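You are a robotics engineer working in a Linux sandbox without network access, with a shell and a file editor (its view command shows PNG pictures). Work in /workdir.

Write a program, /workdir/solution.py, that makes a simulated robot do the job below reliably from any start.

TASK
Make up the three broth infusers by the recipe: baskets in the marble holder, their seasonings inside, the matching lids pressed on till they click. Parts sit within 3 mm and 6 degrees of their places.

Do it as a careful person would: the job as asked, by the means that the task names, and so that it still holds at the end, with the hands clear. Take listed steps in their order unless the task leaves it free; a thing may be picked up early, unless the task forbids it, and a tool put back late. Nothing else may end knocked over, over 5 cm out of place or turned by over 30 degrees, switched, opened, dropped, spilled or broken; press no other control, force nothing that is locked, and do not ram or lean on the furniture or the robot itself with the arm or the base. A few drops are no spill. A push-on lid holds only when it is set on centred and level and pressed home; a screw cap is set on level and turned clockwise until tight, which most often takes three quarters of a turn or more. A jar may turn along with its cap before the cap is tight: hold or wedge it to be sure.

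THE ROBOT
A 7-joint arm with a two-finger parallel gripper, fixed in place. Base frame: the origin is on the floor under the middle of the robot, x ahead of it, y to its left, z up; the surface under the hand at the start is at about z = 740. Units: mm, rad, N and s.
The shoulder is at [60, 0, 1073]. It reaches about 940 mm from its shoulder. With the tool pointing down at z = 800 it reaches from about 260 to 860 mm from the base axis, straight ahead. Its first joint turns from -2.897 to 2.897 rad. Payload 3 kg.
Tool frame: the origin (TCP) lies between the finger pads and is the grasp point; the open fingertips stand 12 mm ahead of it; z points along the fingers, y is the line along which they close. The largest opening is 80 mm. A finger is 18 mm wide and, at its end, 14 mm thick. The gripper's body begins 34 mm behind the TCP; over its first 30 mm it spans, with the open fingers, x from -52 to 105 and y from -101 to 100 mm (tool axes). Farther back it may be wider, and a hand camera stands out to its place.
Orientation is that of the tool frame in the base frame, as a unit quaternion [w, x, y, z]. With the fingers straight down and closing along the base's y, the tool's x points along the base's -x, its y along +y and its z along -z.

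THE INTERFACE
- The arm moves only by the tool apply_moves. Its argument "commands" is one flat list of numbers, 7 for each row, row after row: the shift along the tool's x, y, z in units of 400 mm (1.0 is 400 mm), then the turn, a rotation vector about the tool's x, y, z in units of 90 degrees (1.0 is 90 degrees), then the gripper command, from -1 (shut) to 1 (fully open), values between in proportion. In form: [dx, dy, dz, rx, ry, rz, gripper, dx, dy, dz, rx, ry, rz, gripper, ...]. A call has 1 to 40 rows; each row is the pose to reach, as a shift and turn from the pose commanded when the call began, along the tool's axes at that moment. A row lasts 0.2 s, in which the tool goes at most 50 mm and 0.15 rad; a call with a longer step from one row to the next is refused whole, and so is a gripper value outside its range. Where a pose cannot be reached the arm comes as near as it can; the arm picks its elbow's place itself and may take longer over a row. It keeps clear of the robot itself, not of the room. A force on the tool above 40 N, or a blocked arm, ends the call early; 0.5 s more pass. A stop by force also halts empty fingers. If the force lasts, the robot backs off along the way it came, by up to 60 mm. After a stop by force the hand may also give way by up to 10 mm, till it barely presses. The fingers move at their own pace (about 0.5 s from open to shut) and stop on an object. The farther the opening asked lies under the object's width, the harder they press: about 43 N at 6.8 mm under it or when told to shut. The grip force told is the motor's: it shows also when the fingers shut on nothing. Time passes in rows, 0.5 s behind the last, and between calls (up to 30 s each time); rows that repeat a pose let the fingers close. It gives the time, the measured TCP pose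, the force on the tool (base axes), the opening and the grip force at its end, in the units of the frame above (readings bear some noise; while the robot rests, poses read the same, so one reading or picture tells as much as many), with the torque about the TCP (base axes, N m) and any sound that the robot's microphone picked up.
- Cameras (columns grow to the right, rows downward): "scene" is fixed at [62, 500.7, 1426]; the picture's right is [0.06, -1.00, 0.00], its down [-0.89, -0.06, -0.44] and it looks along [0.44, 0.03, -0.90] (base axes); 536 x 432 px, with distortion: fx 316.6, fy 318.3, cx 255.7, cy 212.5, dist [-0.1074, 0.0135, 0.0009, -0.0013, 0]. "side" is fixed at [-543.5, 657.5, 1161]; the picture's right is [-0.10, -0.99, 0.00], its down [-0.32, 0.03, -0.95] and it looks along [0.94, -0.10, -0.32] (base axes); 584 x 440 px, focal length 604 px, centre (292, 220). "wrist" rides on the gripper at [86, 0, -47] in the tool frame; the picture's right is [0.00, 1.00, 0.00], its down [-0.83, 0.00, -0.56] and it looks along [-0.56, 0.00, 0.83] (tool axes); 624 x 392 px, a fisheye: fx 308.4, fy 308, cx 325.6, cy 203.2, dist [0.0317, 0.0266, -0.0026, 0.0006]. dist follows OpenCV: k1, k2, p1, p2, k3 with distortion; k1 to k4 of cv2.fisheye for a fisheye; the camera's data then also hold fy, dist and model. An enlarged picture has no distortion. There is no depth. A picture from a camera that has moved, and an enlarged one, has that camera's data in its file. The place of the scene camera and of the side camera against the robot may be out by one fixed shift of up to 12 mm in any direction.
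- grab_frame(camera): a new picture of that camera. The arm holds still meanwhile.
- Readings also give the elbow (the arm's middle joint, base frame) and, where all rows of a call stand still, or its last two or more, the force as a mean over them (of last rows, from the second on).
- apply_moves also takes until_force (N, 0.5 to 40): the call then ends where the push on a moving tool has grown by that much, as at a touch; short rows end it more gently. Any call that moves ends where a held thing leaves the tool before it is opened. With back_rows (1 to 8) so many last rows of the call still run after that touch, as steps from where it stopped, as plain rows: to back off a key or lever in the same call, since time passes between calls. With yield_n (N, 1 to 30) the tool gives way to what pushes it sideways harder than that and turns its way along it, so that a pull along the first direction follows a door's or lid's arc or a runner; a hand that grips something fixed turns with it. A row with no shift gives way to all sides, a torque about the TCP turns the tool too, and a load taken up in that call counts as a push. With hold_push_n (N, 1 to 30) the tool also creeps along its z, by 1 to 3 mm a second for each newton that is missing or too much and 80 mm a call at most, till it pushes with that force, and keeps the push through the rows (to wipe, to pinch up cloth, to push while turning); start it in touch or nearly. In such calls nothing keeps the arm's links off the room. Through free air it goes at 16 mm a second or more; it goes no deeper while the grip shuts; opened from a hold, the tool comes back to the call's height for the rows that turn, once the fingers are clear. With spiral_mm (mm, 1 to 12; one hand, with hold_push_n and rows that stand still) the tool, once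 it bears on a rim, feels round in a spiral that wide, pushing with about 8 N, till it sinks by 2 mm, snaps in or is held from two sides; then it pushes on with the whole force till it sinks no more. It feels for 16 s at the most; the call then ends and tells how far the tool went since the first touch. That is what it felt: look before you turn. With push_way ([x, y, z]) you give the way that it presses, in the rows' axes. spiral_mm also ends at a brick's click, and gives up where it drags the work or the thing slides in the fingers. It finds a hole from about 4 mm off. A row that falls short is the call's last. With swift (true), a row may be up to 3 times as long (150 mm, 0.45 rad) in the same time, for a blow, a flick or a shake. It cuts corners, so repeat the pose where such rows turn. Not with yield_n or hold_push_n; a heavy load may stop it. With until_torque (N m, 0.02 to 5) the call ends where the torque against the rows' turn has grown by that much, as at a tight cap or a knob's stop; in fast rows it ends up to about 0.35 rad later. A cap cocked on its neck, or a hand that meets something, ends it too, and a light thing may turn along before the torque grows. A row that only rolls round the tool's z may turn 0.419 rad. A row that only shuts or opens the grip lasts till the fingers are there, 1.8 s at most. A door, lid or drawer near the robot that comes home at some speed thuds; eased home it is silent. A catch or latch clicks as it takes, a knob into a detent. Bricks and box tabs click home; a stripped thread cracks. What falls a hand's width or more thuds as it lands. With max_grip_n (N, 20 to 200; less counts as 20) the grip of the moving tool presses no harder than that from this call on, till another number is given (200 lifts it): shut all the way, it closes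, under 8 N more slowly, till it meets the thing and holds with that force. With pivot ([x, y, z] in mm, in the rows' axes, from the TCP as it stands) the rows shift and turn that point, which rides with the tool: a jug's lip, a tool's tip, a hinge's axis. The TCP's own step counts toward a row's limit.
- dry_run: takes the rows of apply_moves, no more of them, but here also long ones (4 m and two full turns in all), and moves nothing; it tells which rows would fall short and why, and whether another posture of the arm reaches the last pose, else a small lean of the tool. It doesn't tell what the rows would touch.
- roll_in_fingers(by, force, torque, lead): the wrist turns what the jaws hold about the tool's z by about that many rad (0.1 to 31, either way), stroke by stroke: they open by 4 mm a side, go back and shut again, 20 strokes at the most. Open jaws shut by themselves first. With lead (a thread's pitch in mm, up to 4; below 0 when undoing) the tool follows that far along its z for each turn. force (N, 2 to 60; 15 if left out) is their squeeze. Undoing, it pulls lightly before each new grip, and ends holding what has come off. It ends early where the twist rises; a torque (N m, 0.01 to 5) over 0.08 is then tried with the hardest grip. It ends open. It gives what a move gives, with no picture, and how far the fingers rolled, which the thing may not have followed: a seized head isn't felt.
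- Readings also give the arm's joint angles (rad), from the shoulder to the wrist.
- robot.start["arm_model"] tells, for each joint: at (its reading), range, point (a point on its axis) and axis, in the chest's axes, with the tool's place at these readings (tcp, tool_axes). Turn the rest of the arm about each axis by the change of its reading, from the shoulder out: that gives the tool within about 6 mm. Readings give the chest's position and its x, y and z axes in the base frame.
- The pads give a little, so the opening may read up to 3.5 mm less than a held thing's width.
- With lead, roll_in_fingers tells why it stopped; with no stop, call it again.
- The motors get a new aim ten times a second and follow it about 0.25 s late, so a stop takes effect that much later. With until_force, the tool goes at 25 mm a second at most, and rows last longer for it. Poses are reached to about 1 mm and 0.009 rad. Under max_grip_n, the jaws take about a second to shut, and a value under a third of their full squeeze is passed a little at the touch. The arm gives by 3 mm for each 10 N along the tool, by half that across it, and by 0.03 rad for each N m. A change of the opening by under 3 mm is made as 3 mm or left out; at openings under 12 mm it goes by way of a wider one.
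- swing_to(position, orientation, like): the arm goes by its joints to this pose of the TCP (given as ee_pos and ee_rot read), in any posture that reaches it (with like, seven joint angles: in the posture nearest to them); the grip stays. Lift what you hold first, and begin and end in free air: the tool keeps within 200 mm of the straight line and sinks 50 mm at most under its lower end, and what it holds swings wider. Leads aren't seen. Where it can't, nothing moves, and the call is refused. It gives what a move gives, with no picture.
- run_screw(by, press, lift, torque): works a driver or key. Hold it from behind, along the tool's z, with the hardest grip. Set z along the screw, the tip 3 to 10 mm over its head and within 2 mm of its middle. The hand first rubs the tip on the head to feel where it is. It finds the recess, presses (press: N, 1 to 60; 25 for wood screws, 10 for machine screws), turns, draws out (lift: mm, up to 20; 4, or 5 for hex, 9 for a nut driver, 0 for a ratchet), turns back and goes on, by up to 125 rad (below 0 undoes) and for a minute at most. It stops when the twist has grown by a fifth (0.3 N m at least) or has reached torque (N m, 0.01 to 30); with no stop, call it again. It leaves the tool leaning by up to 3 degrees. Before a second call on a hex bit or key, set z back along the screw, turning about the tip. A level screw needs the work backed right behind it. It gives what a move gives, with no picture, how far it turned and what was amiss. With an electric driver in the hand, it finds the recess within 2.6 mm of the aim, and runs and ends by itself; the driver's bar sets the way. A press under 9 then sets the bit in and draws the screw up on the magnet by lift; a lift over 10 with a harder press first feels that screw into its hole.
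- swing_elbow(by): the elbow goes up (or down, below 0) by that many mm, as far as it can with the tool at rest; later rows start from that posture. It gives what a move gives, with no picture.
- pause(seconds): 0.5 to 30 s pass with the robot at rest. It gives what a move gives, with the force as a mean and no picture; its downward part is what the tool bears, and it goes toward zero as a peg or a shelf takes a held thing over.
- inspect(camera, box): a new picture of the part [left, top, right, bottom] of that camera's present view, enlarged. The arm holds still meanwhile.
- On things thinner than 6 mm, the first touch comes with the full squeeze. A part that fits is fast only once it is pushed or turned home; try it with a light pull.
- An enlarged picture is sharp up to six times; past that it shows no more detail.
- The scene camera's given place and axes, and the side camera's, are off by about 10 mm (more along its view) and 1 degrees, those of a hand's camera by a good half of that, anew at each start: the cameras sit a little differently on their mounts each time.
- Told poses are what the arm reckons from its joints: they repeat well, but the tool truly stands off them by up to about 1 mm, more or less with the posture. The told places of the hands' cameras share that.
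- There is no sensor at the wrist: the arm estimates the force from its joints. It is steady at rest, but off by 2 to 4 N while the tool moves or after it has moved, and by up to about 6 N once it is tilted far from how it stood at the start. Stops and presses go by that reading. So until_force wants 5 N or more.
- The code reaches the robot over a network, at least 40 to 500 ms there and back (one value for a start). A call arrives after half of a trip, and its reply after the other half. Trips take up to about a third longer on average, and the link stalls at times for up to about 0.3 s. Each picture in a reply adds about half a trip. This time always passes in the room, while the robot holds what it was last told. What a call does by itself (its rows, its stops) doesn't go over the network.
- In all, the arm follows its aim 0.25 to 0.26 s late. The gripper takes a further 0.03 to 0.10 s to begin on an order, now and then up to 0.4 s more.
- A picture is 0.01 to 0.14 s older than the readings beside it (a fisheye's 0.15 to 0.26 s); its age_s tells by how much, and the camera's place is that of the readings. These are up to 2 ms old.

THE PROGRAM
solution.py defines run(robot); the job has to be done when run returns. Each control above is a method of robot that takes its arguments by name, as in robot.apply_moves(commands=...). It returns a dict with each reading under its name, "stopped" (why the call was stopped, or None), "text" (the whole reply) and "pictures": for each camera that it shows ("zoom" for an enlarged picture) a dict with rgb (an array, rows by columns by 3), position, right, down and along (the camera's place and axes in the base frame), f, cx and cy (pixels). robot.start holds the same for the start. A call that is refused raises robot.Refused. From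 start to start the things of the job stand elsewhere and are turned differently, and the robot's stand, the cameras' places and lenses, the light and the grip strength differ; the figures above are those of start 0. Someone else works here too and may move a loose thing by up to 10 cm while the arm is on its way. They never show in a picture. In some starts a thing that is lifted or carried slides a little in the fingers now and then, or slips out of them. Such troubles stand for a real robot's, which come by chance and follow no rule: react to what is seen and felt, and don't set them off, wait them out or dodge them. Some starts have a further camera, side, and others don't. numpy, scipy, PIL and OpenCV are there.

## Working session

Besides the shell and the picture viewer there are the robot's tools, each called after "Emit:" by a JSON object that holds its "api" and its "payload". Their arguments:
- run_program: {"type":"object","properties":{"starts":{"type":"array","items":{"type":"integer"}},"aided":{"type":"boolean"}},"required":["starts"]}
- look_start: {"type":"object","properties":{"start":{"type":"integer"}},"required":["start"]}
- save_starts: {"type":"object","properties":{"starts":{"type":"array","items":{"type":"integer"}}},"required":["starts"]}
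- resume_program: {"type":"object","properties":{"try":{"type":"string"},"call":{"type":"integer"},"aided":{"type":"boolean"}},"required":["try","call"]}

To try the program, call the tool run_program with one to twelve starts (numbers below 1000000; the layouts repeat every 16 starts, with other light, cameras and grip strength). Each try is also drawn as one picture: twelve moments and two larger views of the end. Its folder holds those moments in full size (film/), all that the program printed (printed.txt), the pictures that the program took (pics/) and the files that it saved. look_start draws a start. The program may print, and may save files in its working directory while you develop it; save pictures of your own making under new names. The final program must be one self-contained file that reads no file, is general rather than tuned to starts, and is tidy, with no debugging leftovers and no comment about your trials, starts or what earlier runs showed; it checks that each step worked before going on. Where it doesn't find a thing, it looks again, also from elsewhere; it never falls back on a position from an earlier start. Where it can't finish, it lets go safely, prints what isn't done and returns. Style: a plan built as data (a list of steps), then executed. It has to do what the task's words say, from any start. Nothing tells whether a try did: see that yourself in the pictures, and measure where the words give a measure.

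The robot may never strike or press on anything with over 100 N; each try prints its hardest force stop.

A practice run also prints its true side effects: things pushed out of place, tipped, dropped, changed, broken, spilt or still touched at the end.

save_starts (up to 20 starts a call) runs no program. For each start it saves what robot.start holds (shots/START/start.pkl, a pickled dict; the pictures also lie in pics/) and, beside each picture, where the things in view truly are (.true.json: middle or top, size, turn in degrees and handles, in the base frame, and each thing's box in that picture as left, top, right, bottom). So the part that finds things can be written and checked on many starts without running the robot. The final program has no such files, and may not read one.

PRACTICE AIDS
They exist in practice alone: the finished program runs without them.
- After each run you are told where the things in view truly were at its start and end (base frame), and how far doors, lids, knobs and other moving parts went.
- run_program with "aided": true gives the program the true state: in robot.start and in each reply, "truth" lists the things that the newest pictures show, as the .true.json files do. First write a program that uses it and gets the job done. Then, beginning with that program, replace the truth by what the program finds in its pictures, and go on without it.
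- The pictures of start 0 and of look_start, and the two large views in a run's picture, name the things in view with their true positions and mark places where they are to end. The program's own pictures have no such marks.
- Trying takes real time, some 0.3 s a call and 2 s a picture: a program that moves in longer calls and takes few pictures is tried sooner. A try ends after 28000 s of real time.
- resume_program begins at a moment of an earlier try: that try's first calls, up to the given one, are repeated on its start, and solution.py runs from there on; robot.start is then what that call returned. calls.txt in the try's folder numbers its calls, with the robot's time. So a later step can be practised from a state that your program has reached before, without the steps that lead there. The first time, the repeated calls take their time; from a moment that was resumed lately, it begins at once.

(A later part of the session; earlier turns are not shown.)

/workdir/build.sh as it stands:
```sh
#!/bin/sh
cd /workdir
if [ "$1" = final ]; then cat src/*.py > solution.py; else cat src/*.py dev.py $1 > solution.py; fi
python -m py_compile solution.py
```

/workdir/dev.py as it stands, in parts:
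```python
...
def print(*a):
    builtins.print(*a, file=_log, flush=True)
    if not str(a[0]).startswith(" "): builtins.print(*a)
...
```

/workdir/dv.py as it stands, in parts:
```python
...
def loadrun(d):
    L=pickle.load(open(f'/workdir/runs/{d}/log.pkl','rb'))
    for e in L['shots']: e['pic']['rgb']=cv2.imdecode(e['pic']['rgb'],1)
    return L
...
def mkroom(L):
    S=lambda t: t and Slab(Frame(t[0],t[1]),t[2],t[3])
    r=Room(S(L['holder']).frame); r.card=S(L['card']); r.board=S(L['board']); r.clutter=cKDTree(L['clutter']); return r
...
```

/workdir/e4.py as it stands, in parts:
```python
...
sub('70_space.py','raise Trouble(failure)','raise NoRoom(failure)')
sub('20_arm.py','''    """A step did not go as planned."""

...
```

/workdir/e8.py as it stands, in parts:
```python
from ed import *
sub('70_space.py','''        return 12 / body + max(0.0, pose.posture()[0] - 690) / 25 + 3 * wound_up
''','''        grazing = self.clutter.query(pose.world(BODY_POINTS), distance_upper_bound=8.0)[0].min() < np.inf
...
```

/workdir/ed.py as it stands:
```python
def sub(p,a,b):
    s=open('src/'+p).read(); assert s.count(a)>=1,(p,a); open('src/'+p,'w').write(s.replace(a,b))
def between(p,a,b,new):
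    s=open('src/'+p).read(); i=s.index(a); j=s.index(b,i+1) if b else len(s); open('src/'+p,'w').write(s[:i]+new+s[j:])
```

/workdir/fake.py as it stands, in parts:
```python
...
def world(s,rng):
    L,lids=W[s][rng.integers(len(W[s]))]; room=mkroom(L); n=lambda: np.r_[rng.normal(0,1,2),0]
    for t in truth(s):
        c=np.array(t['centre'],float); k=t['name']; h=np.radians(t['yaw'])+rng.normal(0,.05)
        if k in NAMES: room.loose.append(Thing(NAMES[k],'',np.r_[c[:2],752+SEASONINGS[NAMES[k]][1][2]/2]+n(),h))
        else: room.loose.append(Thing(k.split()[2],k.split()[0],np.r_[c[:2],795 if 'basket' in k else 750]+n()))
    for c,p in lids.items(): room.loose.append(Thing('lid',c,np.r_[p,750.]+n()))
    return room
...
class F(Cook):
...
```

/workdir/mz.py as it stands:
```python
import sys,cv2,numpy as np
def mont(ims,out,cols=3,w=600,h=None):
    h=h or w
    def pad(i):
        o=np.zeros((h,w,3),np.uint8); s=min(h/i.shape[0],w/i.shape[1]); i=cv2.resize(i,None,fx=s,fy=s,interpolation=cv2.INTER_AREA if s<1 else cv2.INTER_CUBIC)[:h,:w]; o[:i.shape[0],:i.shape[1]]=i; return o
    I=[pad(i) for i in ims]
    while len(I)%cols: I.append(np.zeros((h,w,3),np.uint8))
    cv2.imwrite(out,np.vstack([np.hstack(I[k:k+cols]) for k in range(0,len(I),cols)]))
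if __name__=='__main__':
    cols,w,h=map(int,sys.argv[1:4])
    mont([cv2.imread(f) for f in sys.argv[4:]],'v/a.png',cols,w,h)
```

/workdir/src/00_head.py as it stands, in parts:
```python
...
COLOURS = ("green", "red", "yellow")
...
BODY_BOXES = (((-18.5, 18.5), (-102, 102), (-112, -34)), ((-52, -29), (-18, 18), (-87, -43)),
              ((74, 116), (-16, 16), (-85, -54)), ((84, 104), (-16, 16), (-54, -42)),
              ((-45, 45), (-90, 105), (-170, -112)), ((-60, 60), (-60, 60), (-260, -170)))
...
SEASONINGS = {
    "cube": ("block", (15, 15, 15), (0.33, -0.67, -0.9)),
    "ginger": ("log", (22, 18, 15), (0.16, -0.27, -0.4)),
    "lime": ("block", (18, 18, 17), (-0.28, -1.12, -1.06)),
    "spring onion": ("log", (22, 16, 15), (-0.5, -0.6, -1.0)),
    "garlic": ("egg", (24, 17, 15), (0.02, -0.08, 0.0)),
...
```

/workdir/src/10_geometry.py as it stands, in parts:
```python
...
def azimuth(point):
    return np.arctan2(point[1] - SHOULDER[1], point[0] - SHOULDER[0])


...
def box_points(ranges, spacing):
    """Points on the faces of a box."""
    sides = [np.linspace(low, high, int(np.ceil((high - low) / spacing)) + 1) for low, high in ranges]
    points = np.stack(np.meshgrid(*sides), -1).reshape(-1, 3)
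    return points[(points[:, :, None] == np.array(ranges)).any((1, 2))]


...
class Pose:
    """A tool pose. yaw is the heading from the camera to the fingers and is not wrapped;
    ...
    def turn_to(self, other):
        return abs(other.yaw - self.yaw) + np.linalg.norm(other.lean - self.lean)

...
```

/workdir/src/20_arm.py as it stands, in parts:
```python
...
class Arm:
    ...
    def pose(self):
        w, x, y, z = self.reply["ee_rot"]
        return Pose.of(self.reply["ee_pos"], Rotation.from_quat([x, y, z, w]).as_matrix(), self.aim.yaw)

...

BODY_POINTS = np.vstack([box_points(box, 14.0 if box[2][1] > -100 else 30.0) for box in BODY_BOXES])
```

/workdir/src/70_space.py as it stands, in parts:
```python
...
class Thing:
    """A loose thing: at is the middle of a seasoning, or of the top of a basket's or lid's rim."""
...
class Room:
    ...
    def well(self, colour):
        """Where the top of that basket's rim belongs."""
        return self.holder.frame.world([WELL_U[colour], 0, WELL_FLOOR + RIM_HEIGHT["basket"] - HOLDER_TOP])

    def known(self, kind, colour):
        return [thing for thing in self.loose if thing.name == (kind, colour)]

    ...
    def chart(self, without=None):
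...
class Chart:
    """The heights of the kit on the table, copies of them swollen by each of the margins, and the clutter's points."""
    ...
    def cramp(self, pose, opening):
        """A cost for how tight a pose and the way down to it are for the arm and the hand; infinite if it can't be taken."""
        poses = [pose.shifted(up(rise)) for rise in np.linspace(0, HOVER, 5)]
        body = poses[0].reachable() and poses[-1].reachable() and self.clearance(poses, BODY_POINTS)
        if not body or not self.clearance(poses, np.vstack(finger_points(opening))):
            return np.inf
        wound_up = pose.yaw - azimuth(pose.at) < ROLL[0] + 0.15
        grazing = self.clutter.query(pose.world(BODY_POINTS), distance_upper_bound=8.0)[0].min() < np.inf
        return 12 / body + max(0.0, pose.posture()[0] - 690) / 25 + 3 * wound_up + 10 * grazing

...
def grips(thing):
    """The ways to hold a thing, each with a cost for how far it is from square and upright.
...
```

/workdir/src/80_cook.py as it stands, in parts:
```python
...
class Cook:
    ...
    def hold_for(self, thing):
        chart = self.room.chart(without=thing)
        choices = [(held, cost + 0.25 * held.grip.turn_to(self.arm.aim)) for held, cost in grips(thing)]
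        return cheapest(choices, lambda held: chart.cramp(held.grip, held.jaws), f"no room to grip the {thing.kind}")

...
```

```bash
cd /workdir; cat > t60.py <<'EOF'
from fake import *
import dv
L=loadrun('065_start46'); rng=np.random.default_rng(0); w=world(14,rng); room=mkroom(L)
room.loose=[t for t in w.loose if t.kind in SEASONINGS and (t.kind!='cube' or t.at[1]>470)]
for c in COLOURS: room.baskets[c]=Thing('basket',c,room.well(c))
c=F(room); c.arm.aim=Pose(*L['shots'][30]['pose']); th=room.known('cube','')[0]; th.at[:2]=[769,480]
new=Chart.cramp
def old(s,p,o): return new(s,p,o)-10*(s.clutter.query(p.world(BODY_POINTS),distance_upper_bound=8.0)[0].min()<np.inf)
for f in (old,new):
    Chart.cramp=f
    for d in range(-120,-99,3):
        th.heading=np.radians(d); g=c.hold_for(th).grip
        print(f"{g.yaw-azimuth(g.at):.2f}/{room.clutter.query(g.world(BODY_POINTS))[0].min():.0f}",end=' | ')
    print()
EOF
python t60.py
```

```text
-2.39/61 | -2.49/56 | -2.43/60 | -2.38/61 | -2.48/56 | -2.43/61 | -2.37/60 | 
-2.39/61 | -2.49/56 | -2.43/60 | -2.38/61 | -2.48/56 | -2.43/61 | -2.37/60 | 
```

```bash
cd /workdir && grep -h "notice" runs/065_start46/log.txt | sed -n '3,4p' | cut -c1-420; cat >> t60.py <<'EOF'
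ch=room.chart(without=th); th.heading=np.radians(-111)
for name,aim in (('from well',Pose(*L['shots'][30]['pose'])),('from hover',Pose(*L['shots'][31]['pose']))):
    R=[(cost+0.25*h.grip.turn_to(aim),old(ch,h.grip,h.jaws),new(ch,h.grip,h.jaws),h.grip) for h,cost in grips(th)]
    for side in (1,-1):
        a,b,n,g=min([r for r in R if side*(r[3].yaw-azimuth(r[3].at))>1.5],key=lambda r:r[0]+r[1])
        print(name,f"y{g.yaw-azimuth(g.at):.2f} t{g.tilt:.1f} base {a:.1f} old {a+b:.1f} new {a+n:.1f} gap {room.clutter.query(g.world(BODY_POINTS))[0].min():.1f}")
EOF
python t60.py | tail -4
```

```text
   notice + garlic@650,486,760/1.1 mushroom@588,428,760/1.1 lemongrass@584,368,760/1.4 shallot@710,482,760/1.5 spring onion@590,489,760/1.5 lime@643,365,760/1.8 cube@768,419,760/1.9 ginger@707,422,760/1.9 cube@764,358,760/2.0 cube@771,479,760/2.1 chilli@703,362,760/2.3 carrot@647,426,760/2.9 | - | = | x
   notice + | - | = greenbasket@526,-7,795/0.1 | x
from well y2.48 t-0.5 base 2.3 old 11.2 new 21.2 gap 4.8
from well y-2.38 t-0.6 base 3.3 old 8.2 new 8.2 gap 60.6
from hover y2.48 t-0.5 base 2.2 old 11.1 new 21.1 gap 4.8
from hover y-2.38 t-0.6 base 3.3 old 8.3 new 8.3 gap 60.6
```

```bash
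cd /workdir && cat > t61.py <<'EOF'
from fake import *
L=loadrun('065_start46'); rng=np.random.default_rng(0); w=world(14,rng); room=mkroom(L)
room.loose=[t for t in w.loose if t.kind in SEASONINGS and (t.kind!='cube' or t.at[1]>470)]
for c in COLOURS: room.baskets[c]=Thing('basket',c,room.well(c))
c=F(room); c.arm.aim=Pose(*L['shots'][30]['pose']); th=room.known('cube','')[0]
DENSE=np.vstack([box_points(b,4.0) for b in BODY_BOXES])
for at in ([771,479],[770,478],[772,477]):
    th.at[:2]=at
    for d in range(-120,-99,3):
        th.heading=np.radians(d); g=c.hold_for(th).grip
        print(f"{g.yaw-azimuth(g.at):.2f}/{room.clutter.query(g.world(DENSE))[0].min():.0f}",end=' | ')
    print()
EOF
python t61.py; cat > e9.py <<'EOF'
from ed import *
sub('20_arm.py','14.0 if box[2][1] > -100 else 30.0','14.0 if box[2][1] > -150 else 30.0')
sub('70_space.py','''        grazing = self.clutter.query(pose.world(BODY_POINTS), distance_upper_bound=8.0)[0].min() < np.inf
''','''        grazing = self.clutter.query(pose.world(BODY_POINTS), distance_upper_bound=10.0)[0].min() < np.inf
''')
EOF
python e9.py; python t61.py;  (python fake.py 60 1 0 0 1 2 3 4 5 6 7 > f1.txt & python fake.py 60 1 0 8 9 10 11 12 13 14 15 > f2.txt; wait); cat f1.txt f2.txt | tr '\n' ';'
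```

```text
-2.39/63 | -2.48/56 | -2.43/61 | -2.38/63 | -2.48/57 | -2.42/61 | -2.37/62 | 
-2.39/62 | -2.48/57 | -2.43/62 | -2.38/62 | -2.48/58 | -2.42/62 | -2.37/62 | 
-2.38/65 | -2.48/58 | -2.43/62 | -2.38/64 | -2.47/58 | -2.42/63 | -2.37/64 | 
-2.39/63 | -2.48/56 | -2.43/61 | -2.38/63 | -2.48/57 | -2.42/61 | -2.37/62 | 
-2.39/62 | -2.48/57 | -2.43/62 | -2.38/62 | -2.48/58 | -2.42/62 | -2.37/62 | 
-2.38/65 | -2.48/58 | -2.43/62 | -2.38/64 | -2.47/58 | -2.42/63 | -2.37/64 | 
0 60 top870 18s ;1 60 top869 19s ;2 60 top898 20s ;3 60 top918 19s ;4 60 top878 18s ;5 60 top878 17s ;6 60 top890 19s ;7 60 top878 19s ;8 60 top878 18s ;9 60 top918 20s ;10 60 top898 17s ;11 60 top897 18s ;12 60 top878 17s ;13 60 top930 22s ;14 60 top910 21s ;15 60 top869 20s ;
```

```bash
cd /workdir && rm -rf src_065 && cp -r src src_065 && ./build.sh final && wc -l solution.py && grep -n "print(\|open(\|pickle\|truth\|DEV\|TODO" solution.py; awk 'length>135{print FILENAME": "FNR": "length}' solution.py; python - <<'EOF'
import ast,re,collections
src=open('solution.py').read(); t=ast.parse(src)
names=[n.name for n in ast.walk(t) if isinstance(n,(ast.FunctionDef,ast.ClassDef))]
for n in t.body:
    if isinstance(n,ast.Assign): names+=[x.id for tg in n.targets for x in ast.walk(tg) if isinstance(x,ast.Name)]
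    if isinstance(n,(ast.Import,ast.ImportFrom)): names+=[a.asname or a.name for a in n.names]
w=collections.Counter(re.findall(r'\w+',src))
print('unused:',[n for n in names if w[n]<2 and not n.startswith('__')])
import builtins
defined=set(dir(builtins))|{n.id for n in ast.walk(t) if isinstance(n,ast.Name) and isinstance(n.ctx,ast.Store)}|set(names)|{a.arg for a in ast.walk(t) if isinstance(a,ast.arg)}|{h.name for h in ast.walk(t) if isinstance(h,ast.ExceptHandler)}
print('undefined:',{n.id for n in ast.walk(t) if isinstance(n,ast.Name)}-defined)
EOF
tail -45 solution.py
```

```text
1517 solution.py
1406:                print(f"The {self.held.thing.kind} goes down where it is: {trouble}.")
1497:                print(f"Could not {step}: {trouble}.")
1512:        print(f"Stopped: {trouble}.")
1517:        print(f"Not done: {step}.")
solution.py: 1326: 139
unused: ['run']
undefined: set()
            return False
        place = self.room.lid_place(step.colour)
        top, share = fit_rim(self.look_at_well(step.colour), "lid", step.colour, place, 4.0)
        if share < 0.7 or apart(top, place) > 3:
            return False
        self.room.lids[step.colour] = Thing("lid", step.colour, place)
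        return True

    def passes(self, check, step):
        """The outcome of a check, which gets a second try if the hand is held up on its way to look."""
        with suppress(Trouble):
            return check(step)
        self.recover()
        return check(step)

    def carry_out(self, step):
        """Tries a step till its check is passed. Returns whether it was."""
        do, check = {"seat": (self.seat, self.seated), "add": (self.add, self.added),
                     "press": (self.press, self.pressed)}[step.action]
        for _ in range(ATTEMPTS):
            self.taken = None
            try:
                do(step)
            except Trouble as trouble:
                print(f"Could not {step}: {trouble}.")
                self.recover()
            if self.taken and self.passes(check, step):
                self.wanted.pop(0)
                return True
        return False


def run(robot):
    cook, steps = Cook(robot), list(PLAN)
    try:
        cook.survey()
        while steps and cook.carry_out(steps[0]):
            steps.pop(0)
    except (Trouble, robot.Refused) as trouble:
        print(f"Stopped: {trouble}.")
    with suppress(Trouble, robot.Refused):
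        cook.recover()
        cook.arm.move(cook.arm.aim.shifted(up(2 * HOVER)))
    for step in steps:
        print(f"Not done: {step}.")
```

```bash
cd /workdir && awk 'length>120{print FILENAME": "FNR": "length}' solution.py | head -20; grep -n "spots = \[" src/80_cook.py; wc -l solution.py; cat build.sh
```

```text
solution.py: 329: 121
solution.py: 482: 122
solution.py: 488: 126
solution.py: 563: 127
solution.py: 598: 121
solution.py: 611: 128
solution.py: 805: 124
solution.py: 940: 122
solution.py: 949: 121
solution.py: 954: 122
solution.py: 1001: 125
solution.py: 1014: 121
solution.py: 1033: 135
solution.py: 1034: 122
solution.py: 1040: 123
solution.py: 1067: 132
solution.py: 1129: 134
solution.py: 1209: 122
solution.py: 1225: 121
solution.py: 1282: 125
228:        spots = [spot for spot in room.on_table(SPARE_SPOTS) if (chart.layers[-1][chart.cells(spot + 30 * circle(12))] < TABLE + 25).all()]
1517 solution.py
#!/bin/sh
cd /workdir
if [ "$1" = final ]; then cat src/*.py > solution.py; else cat src/*.py dev.py $1 > solution.py; fi
python -m py_compile solution.py
```

```bash
cd /workdir && sed -n 1,520p solution.py
```

```text
"""Makes up three broth infusers: baskets into the marble holder, seasonings in, lids on.

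Everything is found with the hand camera. Lengths are in mm, angles in rad, forces in N.
"""
import itertools
import re
from contextlib import suppress
from dataclasses import dataclass, field

import cv2
import numpy as np
from scipy.ndimage import gaussian_filter1d
from scipy.optimize import differential_evolution, least_squares
from scipy.spatial import cKDTree
from scipy.spatial.transform import Rotation


@dataclass(frozen=True)
class Step:
    action: str
    kind: str
    colour: str
    corner: tuple = (0, 0)

    def __str__(self):
        return f"{self.action} the {self.kind} of the {self.colour} infuser"


# The recipe card's steps. A corner is where the card draws a seasoning in its basket: (right, back).
COLOURS = ("green", "red", "yellow")
FILLINGS = {"yellow": ("spring onion", "lime", "ginger"),
            "red": ("chilli", "lemongrass", "garlic"),
            "green": ("shallot", "mushroom", "carrot")}
PLAN = [*(Step("seat", "basket", colour) for colour in COLOURS),
        *(Step("add", "cube", colour, (1, 1)) for colour in COLOURS),
        *(Step("add", kind, colour, corner) for colour, kinds in FILLINGS.items()
          for kind, corner in zip(kinds, ((1, -1), (-1, -1), (-1, 1)))),
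        *(Step("press", "lid", colour) for colour in COLOURS)]
ATTEMPTS = 5
HARDEST_PUSH = 32.0

# The arm and the hand. The hand's boxes are x, y and z ranges in the tool frame; a finger's y starts at its pad.
SHOULDER = np.array([60.0, 0.0, 1073.0])
UPPER_ARM, FOREARM, FOREARM_KINK = 326.6, 392.8, 0.212
WRIST_BACK, WRIST_ASIDE = 207.0, 88.0
STRETCH, ROLL, LEAST_BEND = (290.0, 717.5), (-2.0, 3.58), 0.3
HEADINGS = (-2.75, 3.6)
OPEN = 80.0
PAD_MIDDLE, PAD_HALF = 3.0, 9.0
FINGER_BOXES = (((-9, 9), (0, 14), (-6, 12)), ((-10.5, 10.5), (6, 26), (-34, -6)))
BODY_BOXES = (((-18.5, 18.5), (-102, 102), (-112, -34)), ((-52, -29), (-18, 18), (-87, -43)),
              ((74, 116), (-16, 16), (-85, -54)), ((84, 104), (-16, 16), (-54, -42)),
              ((-45, 45), (-90, 105), (-170, -112)), ((-60, 60), (-60, 60), (-260, -170)))
CAMERA_AT = np.array([85.8, 0.0, -47.6])
CAMERA_AXES = np.array([[0.0, -0.8277, -0.5612], [1.0, 0.0, 0.0], [0.0, -0.5612, 0.8277]])

# The kit. The holder's frame lies on its top, in the middle well.
TABLE = 740.0
BOARD_TOP, HOLDER_TOP, WELL_FLOOR = TABLE + 12, TABLE + 30, TABLE + 10
HOLDER_U, HOLDER_V = (-141.0, 141.0), (-73.0, 49.0)
WELL_U = {"yellow": -92.0, "red": 0.0, "green": 92.0}
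LABEL_V, LABEL_HALF = -54.0, np.array([42.8, 17.25, 0.0])
CARD_LEAN, CARD_WIDTH, CARD_LENGTH = np.radians(30), 420.0, 305.0
CLUTTER_HEIGHT = 125.0
# Coloured rims: radius, depth and facing (out or in) of each wall; height of the rim's top over the foot.
RIMS = {"basket": ((29.3, 11.5, 1), (26.5, 7.2, -1)), "lid": ((29.5, 3.0, 1),)}
RIM_HEIGHT = {"basket": 55.0, "lid": 10.0}
KNOB_WIDTH, KNOB_HEIGHT = 16.0, 20.0
STEEL_RADIUS, WALL_WIDTH = {"basket": 28.0, "lid": 26.0}, 6.0
# How far over the rim's top the pads hold a part.
GRIP_RISE = {"basket": -5.75, "lid": 14.0}
# Shape, size and shade (log of red/green, of blue/green and of lightness, all against the marble).
SEASONINGS = {
    "cube": ("block", (15, 15, 15), (0.33, -0.67, -0.9)),
    "ginger": ("log", (22, 18, 15), (0.16, -0.27, -0.4)),
    "lime": ("block", (18, 18, 17), (-0.28, -1.12, -1.06)),
    "spring onion": ("log", (22, 16, 15), (-0.5, -0.6, -1.0)),
    "garlic": ("egg", (24, 17, 15), (0.02, -0.08, 0.0)),
    "lemongrass": ("log", (22, 16, 15), (0.02, -0.38, -0.15)),
    "chilli": ("egg", (22, 18, 17), (1.35, -0.18, -1.15)),
    "carrot": ("drum", (20, 20, 15), (0.7, -1.08, -0.75)),
    "mushroom": ("egg", (21, 21, 16), (0.33, -0.23, -1.29)),
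    "shallot": ("egg", (24, 16, 16), (0.61, 0.52, -0.75)),
}
ROUND_ABOUT = {"block": ([0], [1], [2]), "log": ([0], [1, 2]), "drum": ([0, 1], [2]), "egg": ([0, 1, 2],)}
GROUNDS = {"board": (-0.03, 0.07, -1.25), "table": (-0.15, -0.08, -0.4), "shadow": (-0.14, -0.07, -1.0),
           "marble": (0.0, 0.0, -0.2), "print": (0.0, -0.03, -0.75)}
SOFT = ("mushroom",)
PALE = ("garlic", "marble", "print")

# Clearances that the planner tells apart, and the height over a grip from which the hand looks at it.
MARGINS, HOVER = (1.5, 6.0, 12.0, 20.0), 45.0
# The greatest tilt of the tool towards the camera's side at which the camera still looks down on what is gripped.
STEEPEST_LOOK = 0.35
# Views of the holder: target in its frame, turn from its back, tilt and distance.
HOLDER_VIEWS = (((0, -35, 0), -1.3, 0.0, 300), ((40, 30, 10), 0.0, 0.1, 350), ((-90, 30, 10), 0.0, 0.1, 350),
                ((0, -70, 0), 0.0, -0.3, 230), ((0, -35, 0), 1.3, 0.0, 300), ((20, -35, 0), 2.2, -0.3, 280),
                ((0, -10, 0), 3.0, -0.45, 280))
# Places to look down on, and places to stand a part on, in the holder's frame.
LOOKOUTS = ((270, -130), (270, 60), (-290, -70), (0, -170), (200, -320), (430, -60), (-250, -290), (-460, -120))
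SPARE_SPOTS = tuple(itertools.product((60, 0, 120, -60, 180), (-170, -230)))


# ---------------------------------------------------------------- geometry

def unit(angle):
    return np.array([np.cos(angle), np.sin(angle)])


def wrap(angle):
    return (angle + np.pi) % (2 * np.pi) - np.pi


def azimuth(point):
    return np.arctan2(point[1] - SHOULDER[1], point[0] - SHOULDER[0])


def apart(first, second):
    """The level distance between two places."""
    return np.linalg.norm((first - second)[..., :2], axis=-1)


def rotation(vector):
    return cv2.Rodrigues(np.asarray(vector, float))[0]


def up(height):
    return np.array([0.0, 0.0, height])


def arc(middle, half, count):
    angles = middle + half * np.linspace(-1, 1, count)
    return np.stack([np.cos(angles), np.sin(angles), 0 * angles], 1)


def circle(count):
    return arc(np.pi, np.pi, count + 1)[:-1]


def box_points(ranges, spacing):
    """Points on the faces of a box."""
    sides = [np.linspace(low, high, int(np.ceil((high - low) / spacing)) + 1) for low, high in ranges]
    points = np.stack(np.meshgrid(*sides), -1).reshape(-1, 3)
    return points[(points[:, :, None] == np.array(ranges)).any((1, 2))]


@dataclass
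class Frame:
    """An upright frame: u runs to the right, v to the back, as seen from the robot."""
    origin: np.ndarray
    angle: float = 0.0

    def world(self, local):
        return np.asarray(local, float) @ rotation(up(self.angle)).T + self.origin

    def local(self, world):
        return (np.asarray(world, float) - self.origin) @ rotation(up(self.angle))

    def grid(self, half, cell):
        """The middles of square cells on the frame's level plane."""
        u, v = np.meshgrid(np.arange(-half[0], half[0] + 0.01, cell), np.arange(-half[1], half[1] + 0.01, cell))
        return self.world(np.stack([u, v, 0 * u], -1))


@dataclass
class Slab:
    """A rectangle on the level plane of a frame."""
    frame: Frame
    u: tuple
    v: tuple

    def covers(self, points, margin=0.0):
        u, v, _ = np.moveaxis(self.frame.local(points), -1, 0)
        return (self.u[0] - margin < u) & (u < self.u[1] + margin) & (self.v[0] - margin < v) & (v < self.v[1] + margin)


@dataclass
class Pose:
    """A tool pose. yaw is the heading from the camera to the fingers and is not wrapped;
    lean is the level direction in which the fingers point, with the angle as its length."""
    at: np.ndarray
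    yaw: float
    lean: np.ndarray = field(default_factory=lambda: np.zeros(2))

    @classmethod
    def of(cls, at, axes, near_yaw):
        level = axes[:2, 2]
        lean = level / max(np.linalg.norm(level), 1e-9) * np.arccos(np.clip(-axes[2, 2], -1, 1))
        upright = rotation([lean[1], -lean[0], 0]).T @ axes
        yaw = np.arctan2(-upright[1, 0], -upright[0, 0])
        return cls(np.array(at, float), near_yaw + wrap(yaw - near_yaw), lean)

    @classmethod
    def putting(cls, point, place, yaw, lean):
        """The pose that has a point of the tool frame at the place."""
        return cls(place - cls(np.zeros(3), yaw, lean).world(point), yaw, lean)

    @property
    def axes(self):
        return rotation([self.lean[1], -self.lean[0], 0]) @ rotation(up(self.yaw)) @ np.diag([-1.0, 1.0, -1.0])

    @property
    def tilt(self):
        """The lean away from the camera's side."""
        return self.lean @ unit(self.yaw)

    def world(self, local):
        return local @ self.axes.T + self.at

    def local(self, world):
        return (world - self.at) @ self.axes

    def shifted(self, by):
        return Pose(self.at + by, self.yaw, self.lean)

    def raised_to(self, z):
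        return self.shifted(up(z - self.at[2]))

    def towards(self, other, share):
        return Pose(self.at + share * (other.at - self.at), self.yaw + share * (other.yaw - self.yaw),
                    self.lean + share * (other.lean - self.lean))

    def turn_to(self, other):
        return abs(other.yaw - self.yaw) + np.linalg.norm(other.lean - self.lean)

    def line_to(self, other, step, turn=0.14):
        count = int(np.ceil(max(np.linalg.norm(other.at - self.at) / step, self.turn_to(other) / turn, 1)))
        return [self.towards(other, (k + 1) / count) for k in range(count)]

    def posture(self):
        """With the elbow up: the wrist's distance from the shoulder, its bend and the last joint's roll."""
        axes = self.axes
        finger = axes[:, 2]
        forearm = hub = self.at - WRIST_BACK * finger - SHOULDER
        for _ in range(4):
            aside = forearm - (forearm @ finger) * finger
            wrist = hub - WRIST_ASIDE * aside / np.copysign(np.linalg.norm(aside), aside[:2] @ hub[:2])
            stretch = np.linalg.norm(wrist)
            cosine = min(1.0, (stretch ** 2 + FOREARM ** 2 - UPPER_ARM ** 2) / (2 * stretch * FOREARM))
            rise = np.arcsin(wrist[2] / stretch) - np.arccos(cosine) - FOREARM_KINK
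            forearm = np.r_[np.cos(rise) * unit(np.arctan2(wrist[1], wrist[0])), np.sin(rise)]
        x, y, z = forearm @ axes
        upright_roll = self.yaw - azimuth(self.at)
        return stretch, np.arccos(z), upright_roll + wrap(np.arctan2(-y, -x) - upright_roll)

    def reachable(self):
        stretch, bend, roll = self.posture()
        return (STRETCH[0] < stretch < STRETCH[1] and bend > LEAST_BEND and ROLL[0] < roll < ROLL[1]
                and abs(roll - self.yaw + azimuth(self.at)) < 0.9)


def yaws(place, period, through=0.0):
    """The headings that the wrist may take at a place and that differ from the given one by whole periods."""
    low, high = (np.array(HEADINGS) + azimuth(place) - through) / period
    return through + period * np.arange(np.ceil(low), high)


# ---------------------------------------------------------------- the arm

class Trouble(Exception):
    """A step did not go as planned."""


class NoRoom(Trouble):
    """No pose or way was found; nothing has moved."""


class Arm:
    """Moves the tool through absolute poses and keeps the last readings."""

    def __init__(self, robot):
        self.robot = robot
        self.reply = robot.start
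        self.jaws, self.clicks = OPEN, 0
        self.aim = Pose(np.zeros(3), azimuth(robot.start["ee_pos"]))
        self.aim = self.pose

    @property
    def pose(self):
        w, x, y, z = self.reply["ee_rot"]
        return Pose.of(self.reply["ee_pos"], Rotation.from_quat([x, y, z, w]).as_matrix(), self.aim.yaw)

    @property
    def opening(self):
        return self.reply["opening"]

    def send(self, rows, pressing=False, **options):
        """One call. Returns whether it ran to its end. A pressing arm gives way, so its pose doesn't tell its aim."""
        axes, commands = self.aim.axes, []
        for row in rows:
            turn = Rotation.from_matrix(axes.T @ row.axes).as_rotvec()
            commands += [*((row.at - self.aim.at) @ axes / 400), *(turn / (np.pi / 2)), self.jaws / 40 - 1]
        self.reply = self.robot.apply_moves(commands=[float(value) for value in commands], **options)
        self.clicks += bool(re.search("heard.*(snap|click)", self.reply["text"]))
        arrived = not self.reply["stopped"] and "out of reach" not in self.reply["text"]
        self.aim = rows[-1] if pressing and arrived else self.pose
        return arrived

    def move(self, *goals, jaws=None, step=45.0, settle=0, **options):
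        """Goes through the goals in straight lines. Returns whether it arrived."""
        self.jaws = self.jaws if jaws is None else float(np.clip(jaws, 0, OPEN))
        rows = [row for start, goal in zip((self.aim, *goals), goals) for row in start.line_to(goal, step)]
        rows += rows[-1:] * settle
        while rows:
            count = next((k for k, row in enumerate(rows[:40]) if self.aim.turn_to(row) > 2.5), 40)
            if not self.send(rows[:count], **options):
                return False
            rows = rows[count:]
        return True

    def pinch(self, width):
        """Closes on soft food, a millimetre farther at each try, till it is just held. Returns whether it is.

        The jaws step by whole millimetres, by three at least, and bite if they end well over the opening asked.
        So they open between the tries, and are asked for a little more than the opening that they will reach."""
        stop = width - 0.3
        while stop > width - 6:
            stop, forces = self.opening - round(self.opening - stop), []
            for _ in range(2):
                self.go(self.aim, jaws=stop + 0.35)
                forces.append(self.reply["grasp_force"])
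            if np.mean(forces) > 0.33:
                return True
            self.go(self.aim, jaws=stop + 4)
            stop -= 1
        return False

    def sink_to(self, goal, slack):
        """Lowers a held part to a touch; if that is over the goal by more than the slack, feels round for the way in."""
        self.move(goal.shifted(up(-3)), step=3.0, until_force=8.0)
        if self.pose.at[2] > goal.at[2] + slack:
            self.move(self.aim, settle=1, hold_push_n=10.0, spiral_mm=4.0, push_way=(up(-1) @ self.aim.axes).tolist())

    def press_home(self, goal):
        """Sets a held part on and pushes harder by steps till it clicks, then eases off. Returns whether it clicked."""
        free, clicks = self.reply["wrist_force"][2], self.clicks
        self.sink_to(goal, 2.5)
        for _ in range(12):
            if self.clicks > clicks or self.reply["wrist_force"][2] - free > HARDEST_PUSH:
                break
            self.move(self.aim.shifted(up(-3)), step=1.5, pressing=True)
        self.move(self.aim.raised_to(self.pose.at[2]), step=4.0)
        return self.clicks > clicks

    def raise_elbow(self):
        """The elbow drifts sideways over many moves, which costs reach."""
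        if abs(self.reply["joint angles"][2]) > 0.5:
            self.reply = self.robot.swing_elbow(by=200.0)

    def go(self, *goals, slack=0.0, **options):
        """A move that has to arrive, or be stopped no farther from its end than the slack."""
        if not self.move(*goals, **options) and np.linalg.norm(self.pose.at - goals[-1].at) > slack:
            raise Trouble(self.reply["stopped"] or "the arm fell short")


def finger_points(opening, spacing=5.0):
    """Points on each box of each finger, in the tool frame."""
    return [(box_points(box, spacing) + [0, opening / 2, 0]) * [1, side, 1] for box in FINGER_BOXES for side in (1, -1)]


BODY_POINTS = np.vstack([box_points(box, 14.0 if box[2][1] > -150 else 30.0) for box in BODY_BOXES])


# ---------------------------------------------------------------- pictures

class View:
    """A picture of the hand camera. mount corrects the told camera pose (mm, then 1/300 rad)."""

    def __init__(self, picture, mount):
        self.picture = picture
        self.rgb = picture["rgb"].astype(np.float32)
        self.lens = np.array([[picture["f"], 0, picture["cx"]], [0, picture["fy"], picture["cy"]], [0, 0, 1]])
        left, _, right = np.linalg.svd(np.stack([picture["right"], picture["down"], picture["along"]], 1))
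        self.told_axes, self.told_at = left @ right, np.array(picture["position"], float)
        self.correct(mount)

    def correct(self, mount):
        self.axes = self.told_axes @ rotation(mount[3:] / 300)
        self.at = self.told_at + self.told_axes @ mount[:3]

    def project(self, points):
        seen = (points - self.at) @ self.axes
        off = np.hypot(seen[..., 0], seen[..., 1]) + 1e-9
        angle = np.minimum(np.arctan2(off, seen[..., 2]), 1.5)
        scale = angle * np.polyval([*self.picture["dist"][::-1], 1], angle ** 2) / off
        return seen[..., :2] * scale[..., None] * self.lens.diagonal()[:2] + self.lens[:2, 2]

    def rays(self, pixels):
        flat = cv2.fisheye.undistortPoints(np.array(pixels, float)[:, None], self.lens, np.array(self.picture["dist"]))
        rays = np.c_[flat[:, 0], np.ones(len(flat))] @ self.axes.T
        return rays / np.linalg.norm(rays, axis=1, keepdims=True)

    def level(self, point, z):
        """Where the line of sight through the point has the height z."""
        return self.at + (point - self.at) * (z - self.at[2]) / (point[..., 2:] - self.at[2])

    def hide(self, points):
        """Blanks out the part of the picture that the points span."""
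        hull = cv2.convexHull(np.round(self.project(points)).astype(np.int32))
        mask = cv2.fillConvexPoly(np.zeros(self.rgb.shape[:2], np.uint8), hull, 1)
        self.rgb[cv2.dilate(mask, disc(3)) > 0] = np.nan

    def sample(self, pixels):
        """Colours at a 2-d array of pixels; NaN where there is no picture."""
        pixels = np.clip(pixels, -1e4, 1e4).astype(np.float32)
        return cv2.remap(self.rgb, pixels[..., 0], pixels[..., 1], cv2.INTER_LINEAR, borderValue=(np.nan,) * 3)

    def colours(self, places):
        return self.sample(self.project(places))

    def plan(self, middle, reach, cell):
        """The picture laid out on a level square round the middle: the cells' places and colours."""
        places = Frame(middle).grid((reach, reach), cell)
        return places, self.colours(places)


def tint(rgb, colour):
    """About 1 on plastic of that colour, in light or shade, and 0 or less elsewhere."""
    r, g, b = np.moveaxis(rgb, -1, 0)
    if colour == "red":
        lead = 2.2 * (r - g - np.abs(g - b))
    elif colour == "yellow":
        lead = 3.2 * (np.minimum(0.85 * r, 1.15 * g) - b)
    else:
        lead = 4.0 * (g - 1.15 * np.maximum(r, 0.8 * b))
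    return lead / (r + g + b + 20)


def shades(colours, white):
    logs = np.log((colours + 4) / (white + 4))
    return np.stack([logs[..., 0] - logs[..., 1], logs[..., 2] - logs[..., 1], logs.mean(-1)], -1)


def classify(colours, white):
    """For each cell the name of the seasoning or ground with the nearest shade; "" for none."""
    known = {**{kind: shade for kind, (_, _, shade) in SEASONINGS.items()}, **GROUNDS}
    seen = shades(colours, white)
    spreads = [[*[0.05 + 0.2 * np.hypot(*shade[:2])] * 2, 0.45] for shade in known.values()]
    misses = np.stack([(((seen - shade) / spread) ** 2).sum(-1) for shade, spread in zip(known.values(), spreads)])
    return np.where(misses.min(0) < 9, np.array(list(known))[np.nan_to_num(misses).argmin(0)], "")


def disc(radius):
    size = 2 * int(round(radius)) + 1
    return cv2.getStructuringElement(cv2.MORPH_ELLIPSE, (size, size))


def blobs(mask, least, most):
    """Masks of the connected patches whose number of cells lies between the two limits."""
    count, labels, stats, _ = cv2.connectedComponentsWithStats(mask.astype(np.uint8))
    return [labels == k for k in range(1, count) if least <= stats[k, cv2.CC_STAT_AREA] <= most]


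# ---------------------------------------------------------------- fitting outlines

@dataclass
class Outline:
    """Points on the edge of a coloured patch, with the directions out of the patch and along its edge."""
    points: np.ndarray
    outward: np.ndarray
    along: np.ndarray
    colour: str


@dataclass
class Trace:
    """Where an outline lies in a picture: edge pixels, their normals, which of them were seen and how many could be."""
    view: View
    pixels: np.ndarray
    normals: np.ndarray
    seen: np.ndarray
    in_view: int

    @classmethod
    def near(cls, view, outline, reach):
        pixels = view.project(outline.points)
        normals = (view.project(outline.points + 0.1 * outline.along) - pixels)[:, ::-1] * [1, -1]
        side = np.sign(((view.project(outline.points + 0.1 * outline.outward) - pixels) * normals).sum(1))
        normals *= (side / (np.linalg.norm(normals, axis=1) + 1e-9))[:, None]
        steps = np.arange(-reach - 2, reach + 2.01, 0.5)
        profile = tint(view.sample(pixels[:, None] + normals[:, None] * steps[:, None]), outline.colour)
        fading, fall = (np.nan_to_num(-gaussian_filter1d(np.clip(profile, 0, most), 2.0, axis=1, order=1, mode="nearest"))
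                        for most in (0.45, 1.6))
        inside = steps[fading.argmax(1), None] - steps
        peak = np.clip((fall * (np.abs(inside - 1) <= 1.5)).argmax(1), 1, len(steps) - 2)
        before, at, after = (fall[np.arange(len(peak)), peak + k] for k in (-1, 0, 1))
        offset = steps[peak] + 0.25 * np.clip((before - after) / (before - 2 * at + after - 1e-9), -2, 2)
        return cls(view, pixels + normals * offset[:, None], normals, fading.max(1) > 0.03, np.isfinite(profile).all(1).sum())

    def misses(self, outline):
        """How many pixels the outline lies outside the edge."""
        return ((self.view.project(outline.points) - self.pixels) * self.normals).sum(1)[self.seen]


def softened(misses):
    """Misses for a least squares fit in which those well over 1 count little."""
    return np.sign(misses) * np.sqrt(np.log1p(misses ** 2))


def fit(view, model, guess, play, reaches):
    """Fits model(values) -> outlines to a picture, searching ever nearer (in pixels). play is how far each
    guess may be off. Returns the values and the share of the outline in view that lies on an edge."""
    def misses(trial):
        return np.concatenate([trace.misses(outline) for trace, outline in zip(traces, model(guess + trial * play))])

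    change = np.zeros(len(guess))
    for reach in reaches:
        traces = [Trace.near(view, outline, reach) for outline in model(guess + change * play)]
        if sum(trace.seen.sum() for trace in traces) < 12:
            return guess, 0.0
        change = least_squares(lambda trial: np.r_[softened(misses(trial) / max(1.0, reach / 4)), 2 * trial],
                               change, max_nfev=25).x
    possible = sum(max(trace.in_view, 0.6 * len(trace.seen)) for trace in traces)
    return guess + change * play, min(1.0, (np.abs(misses(change)) < 2.0).sum() / possible)


# ---------------------------------------------------------------- the holder

def spot_holder(view):
    """The holder's rough frame: from a yellow patch, the way along which the labels' plain ends line up."""
```

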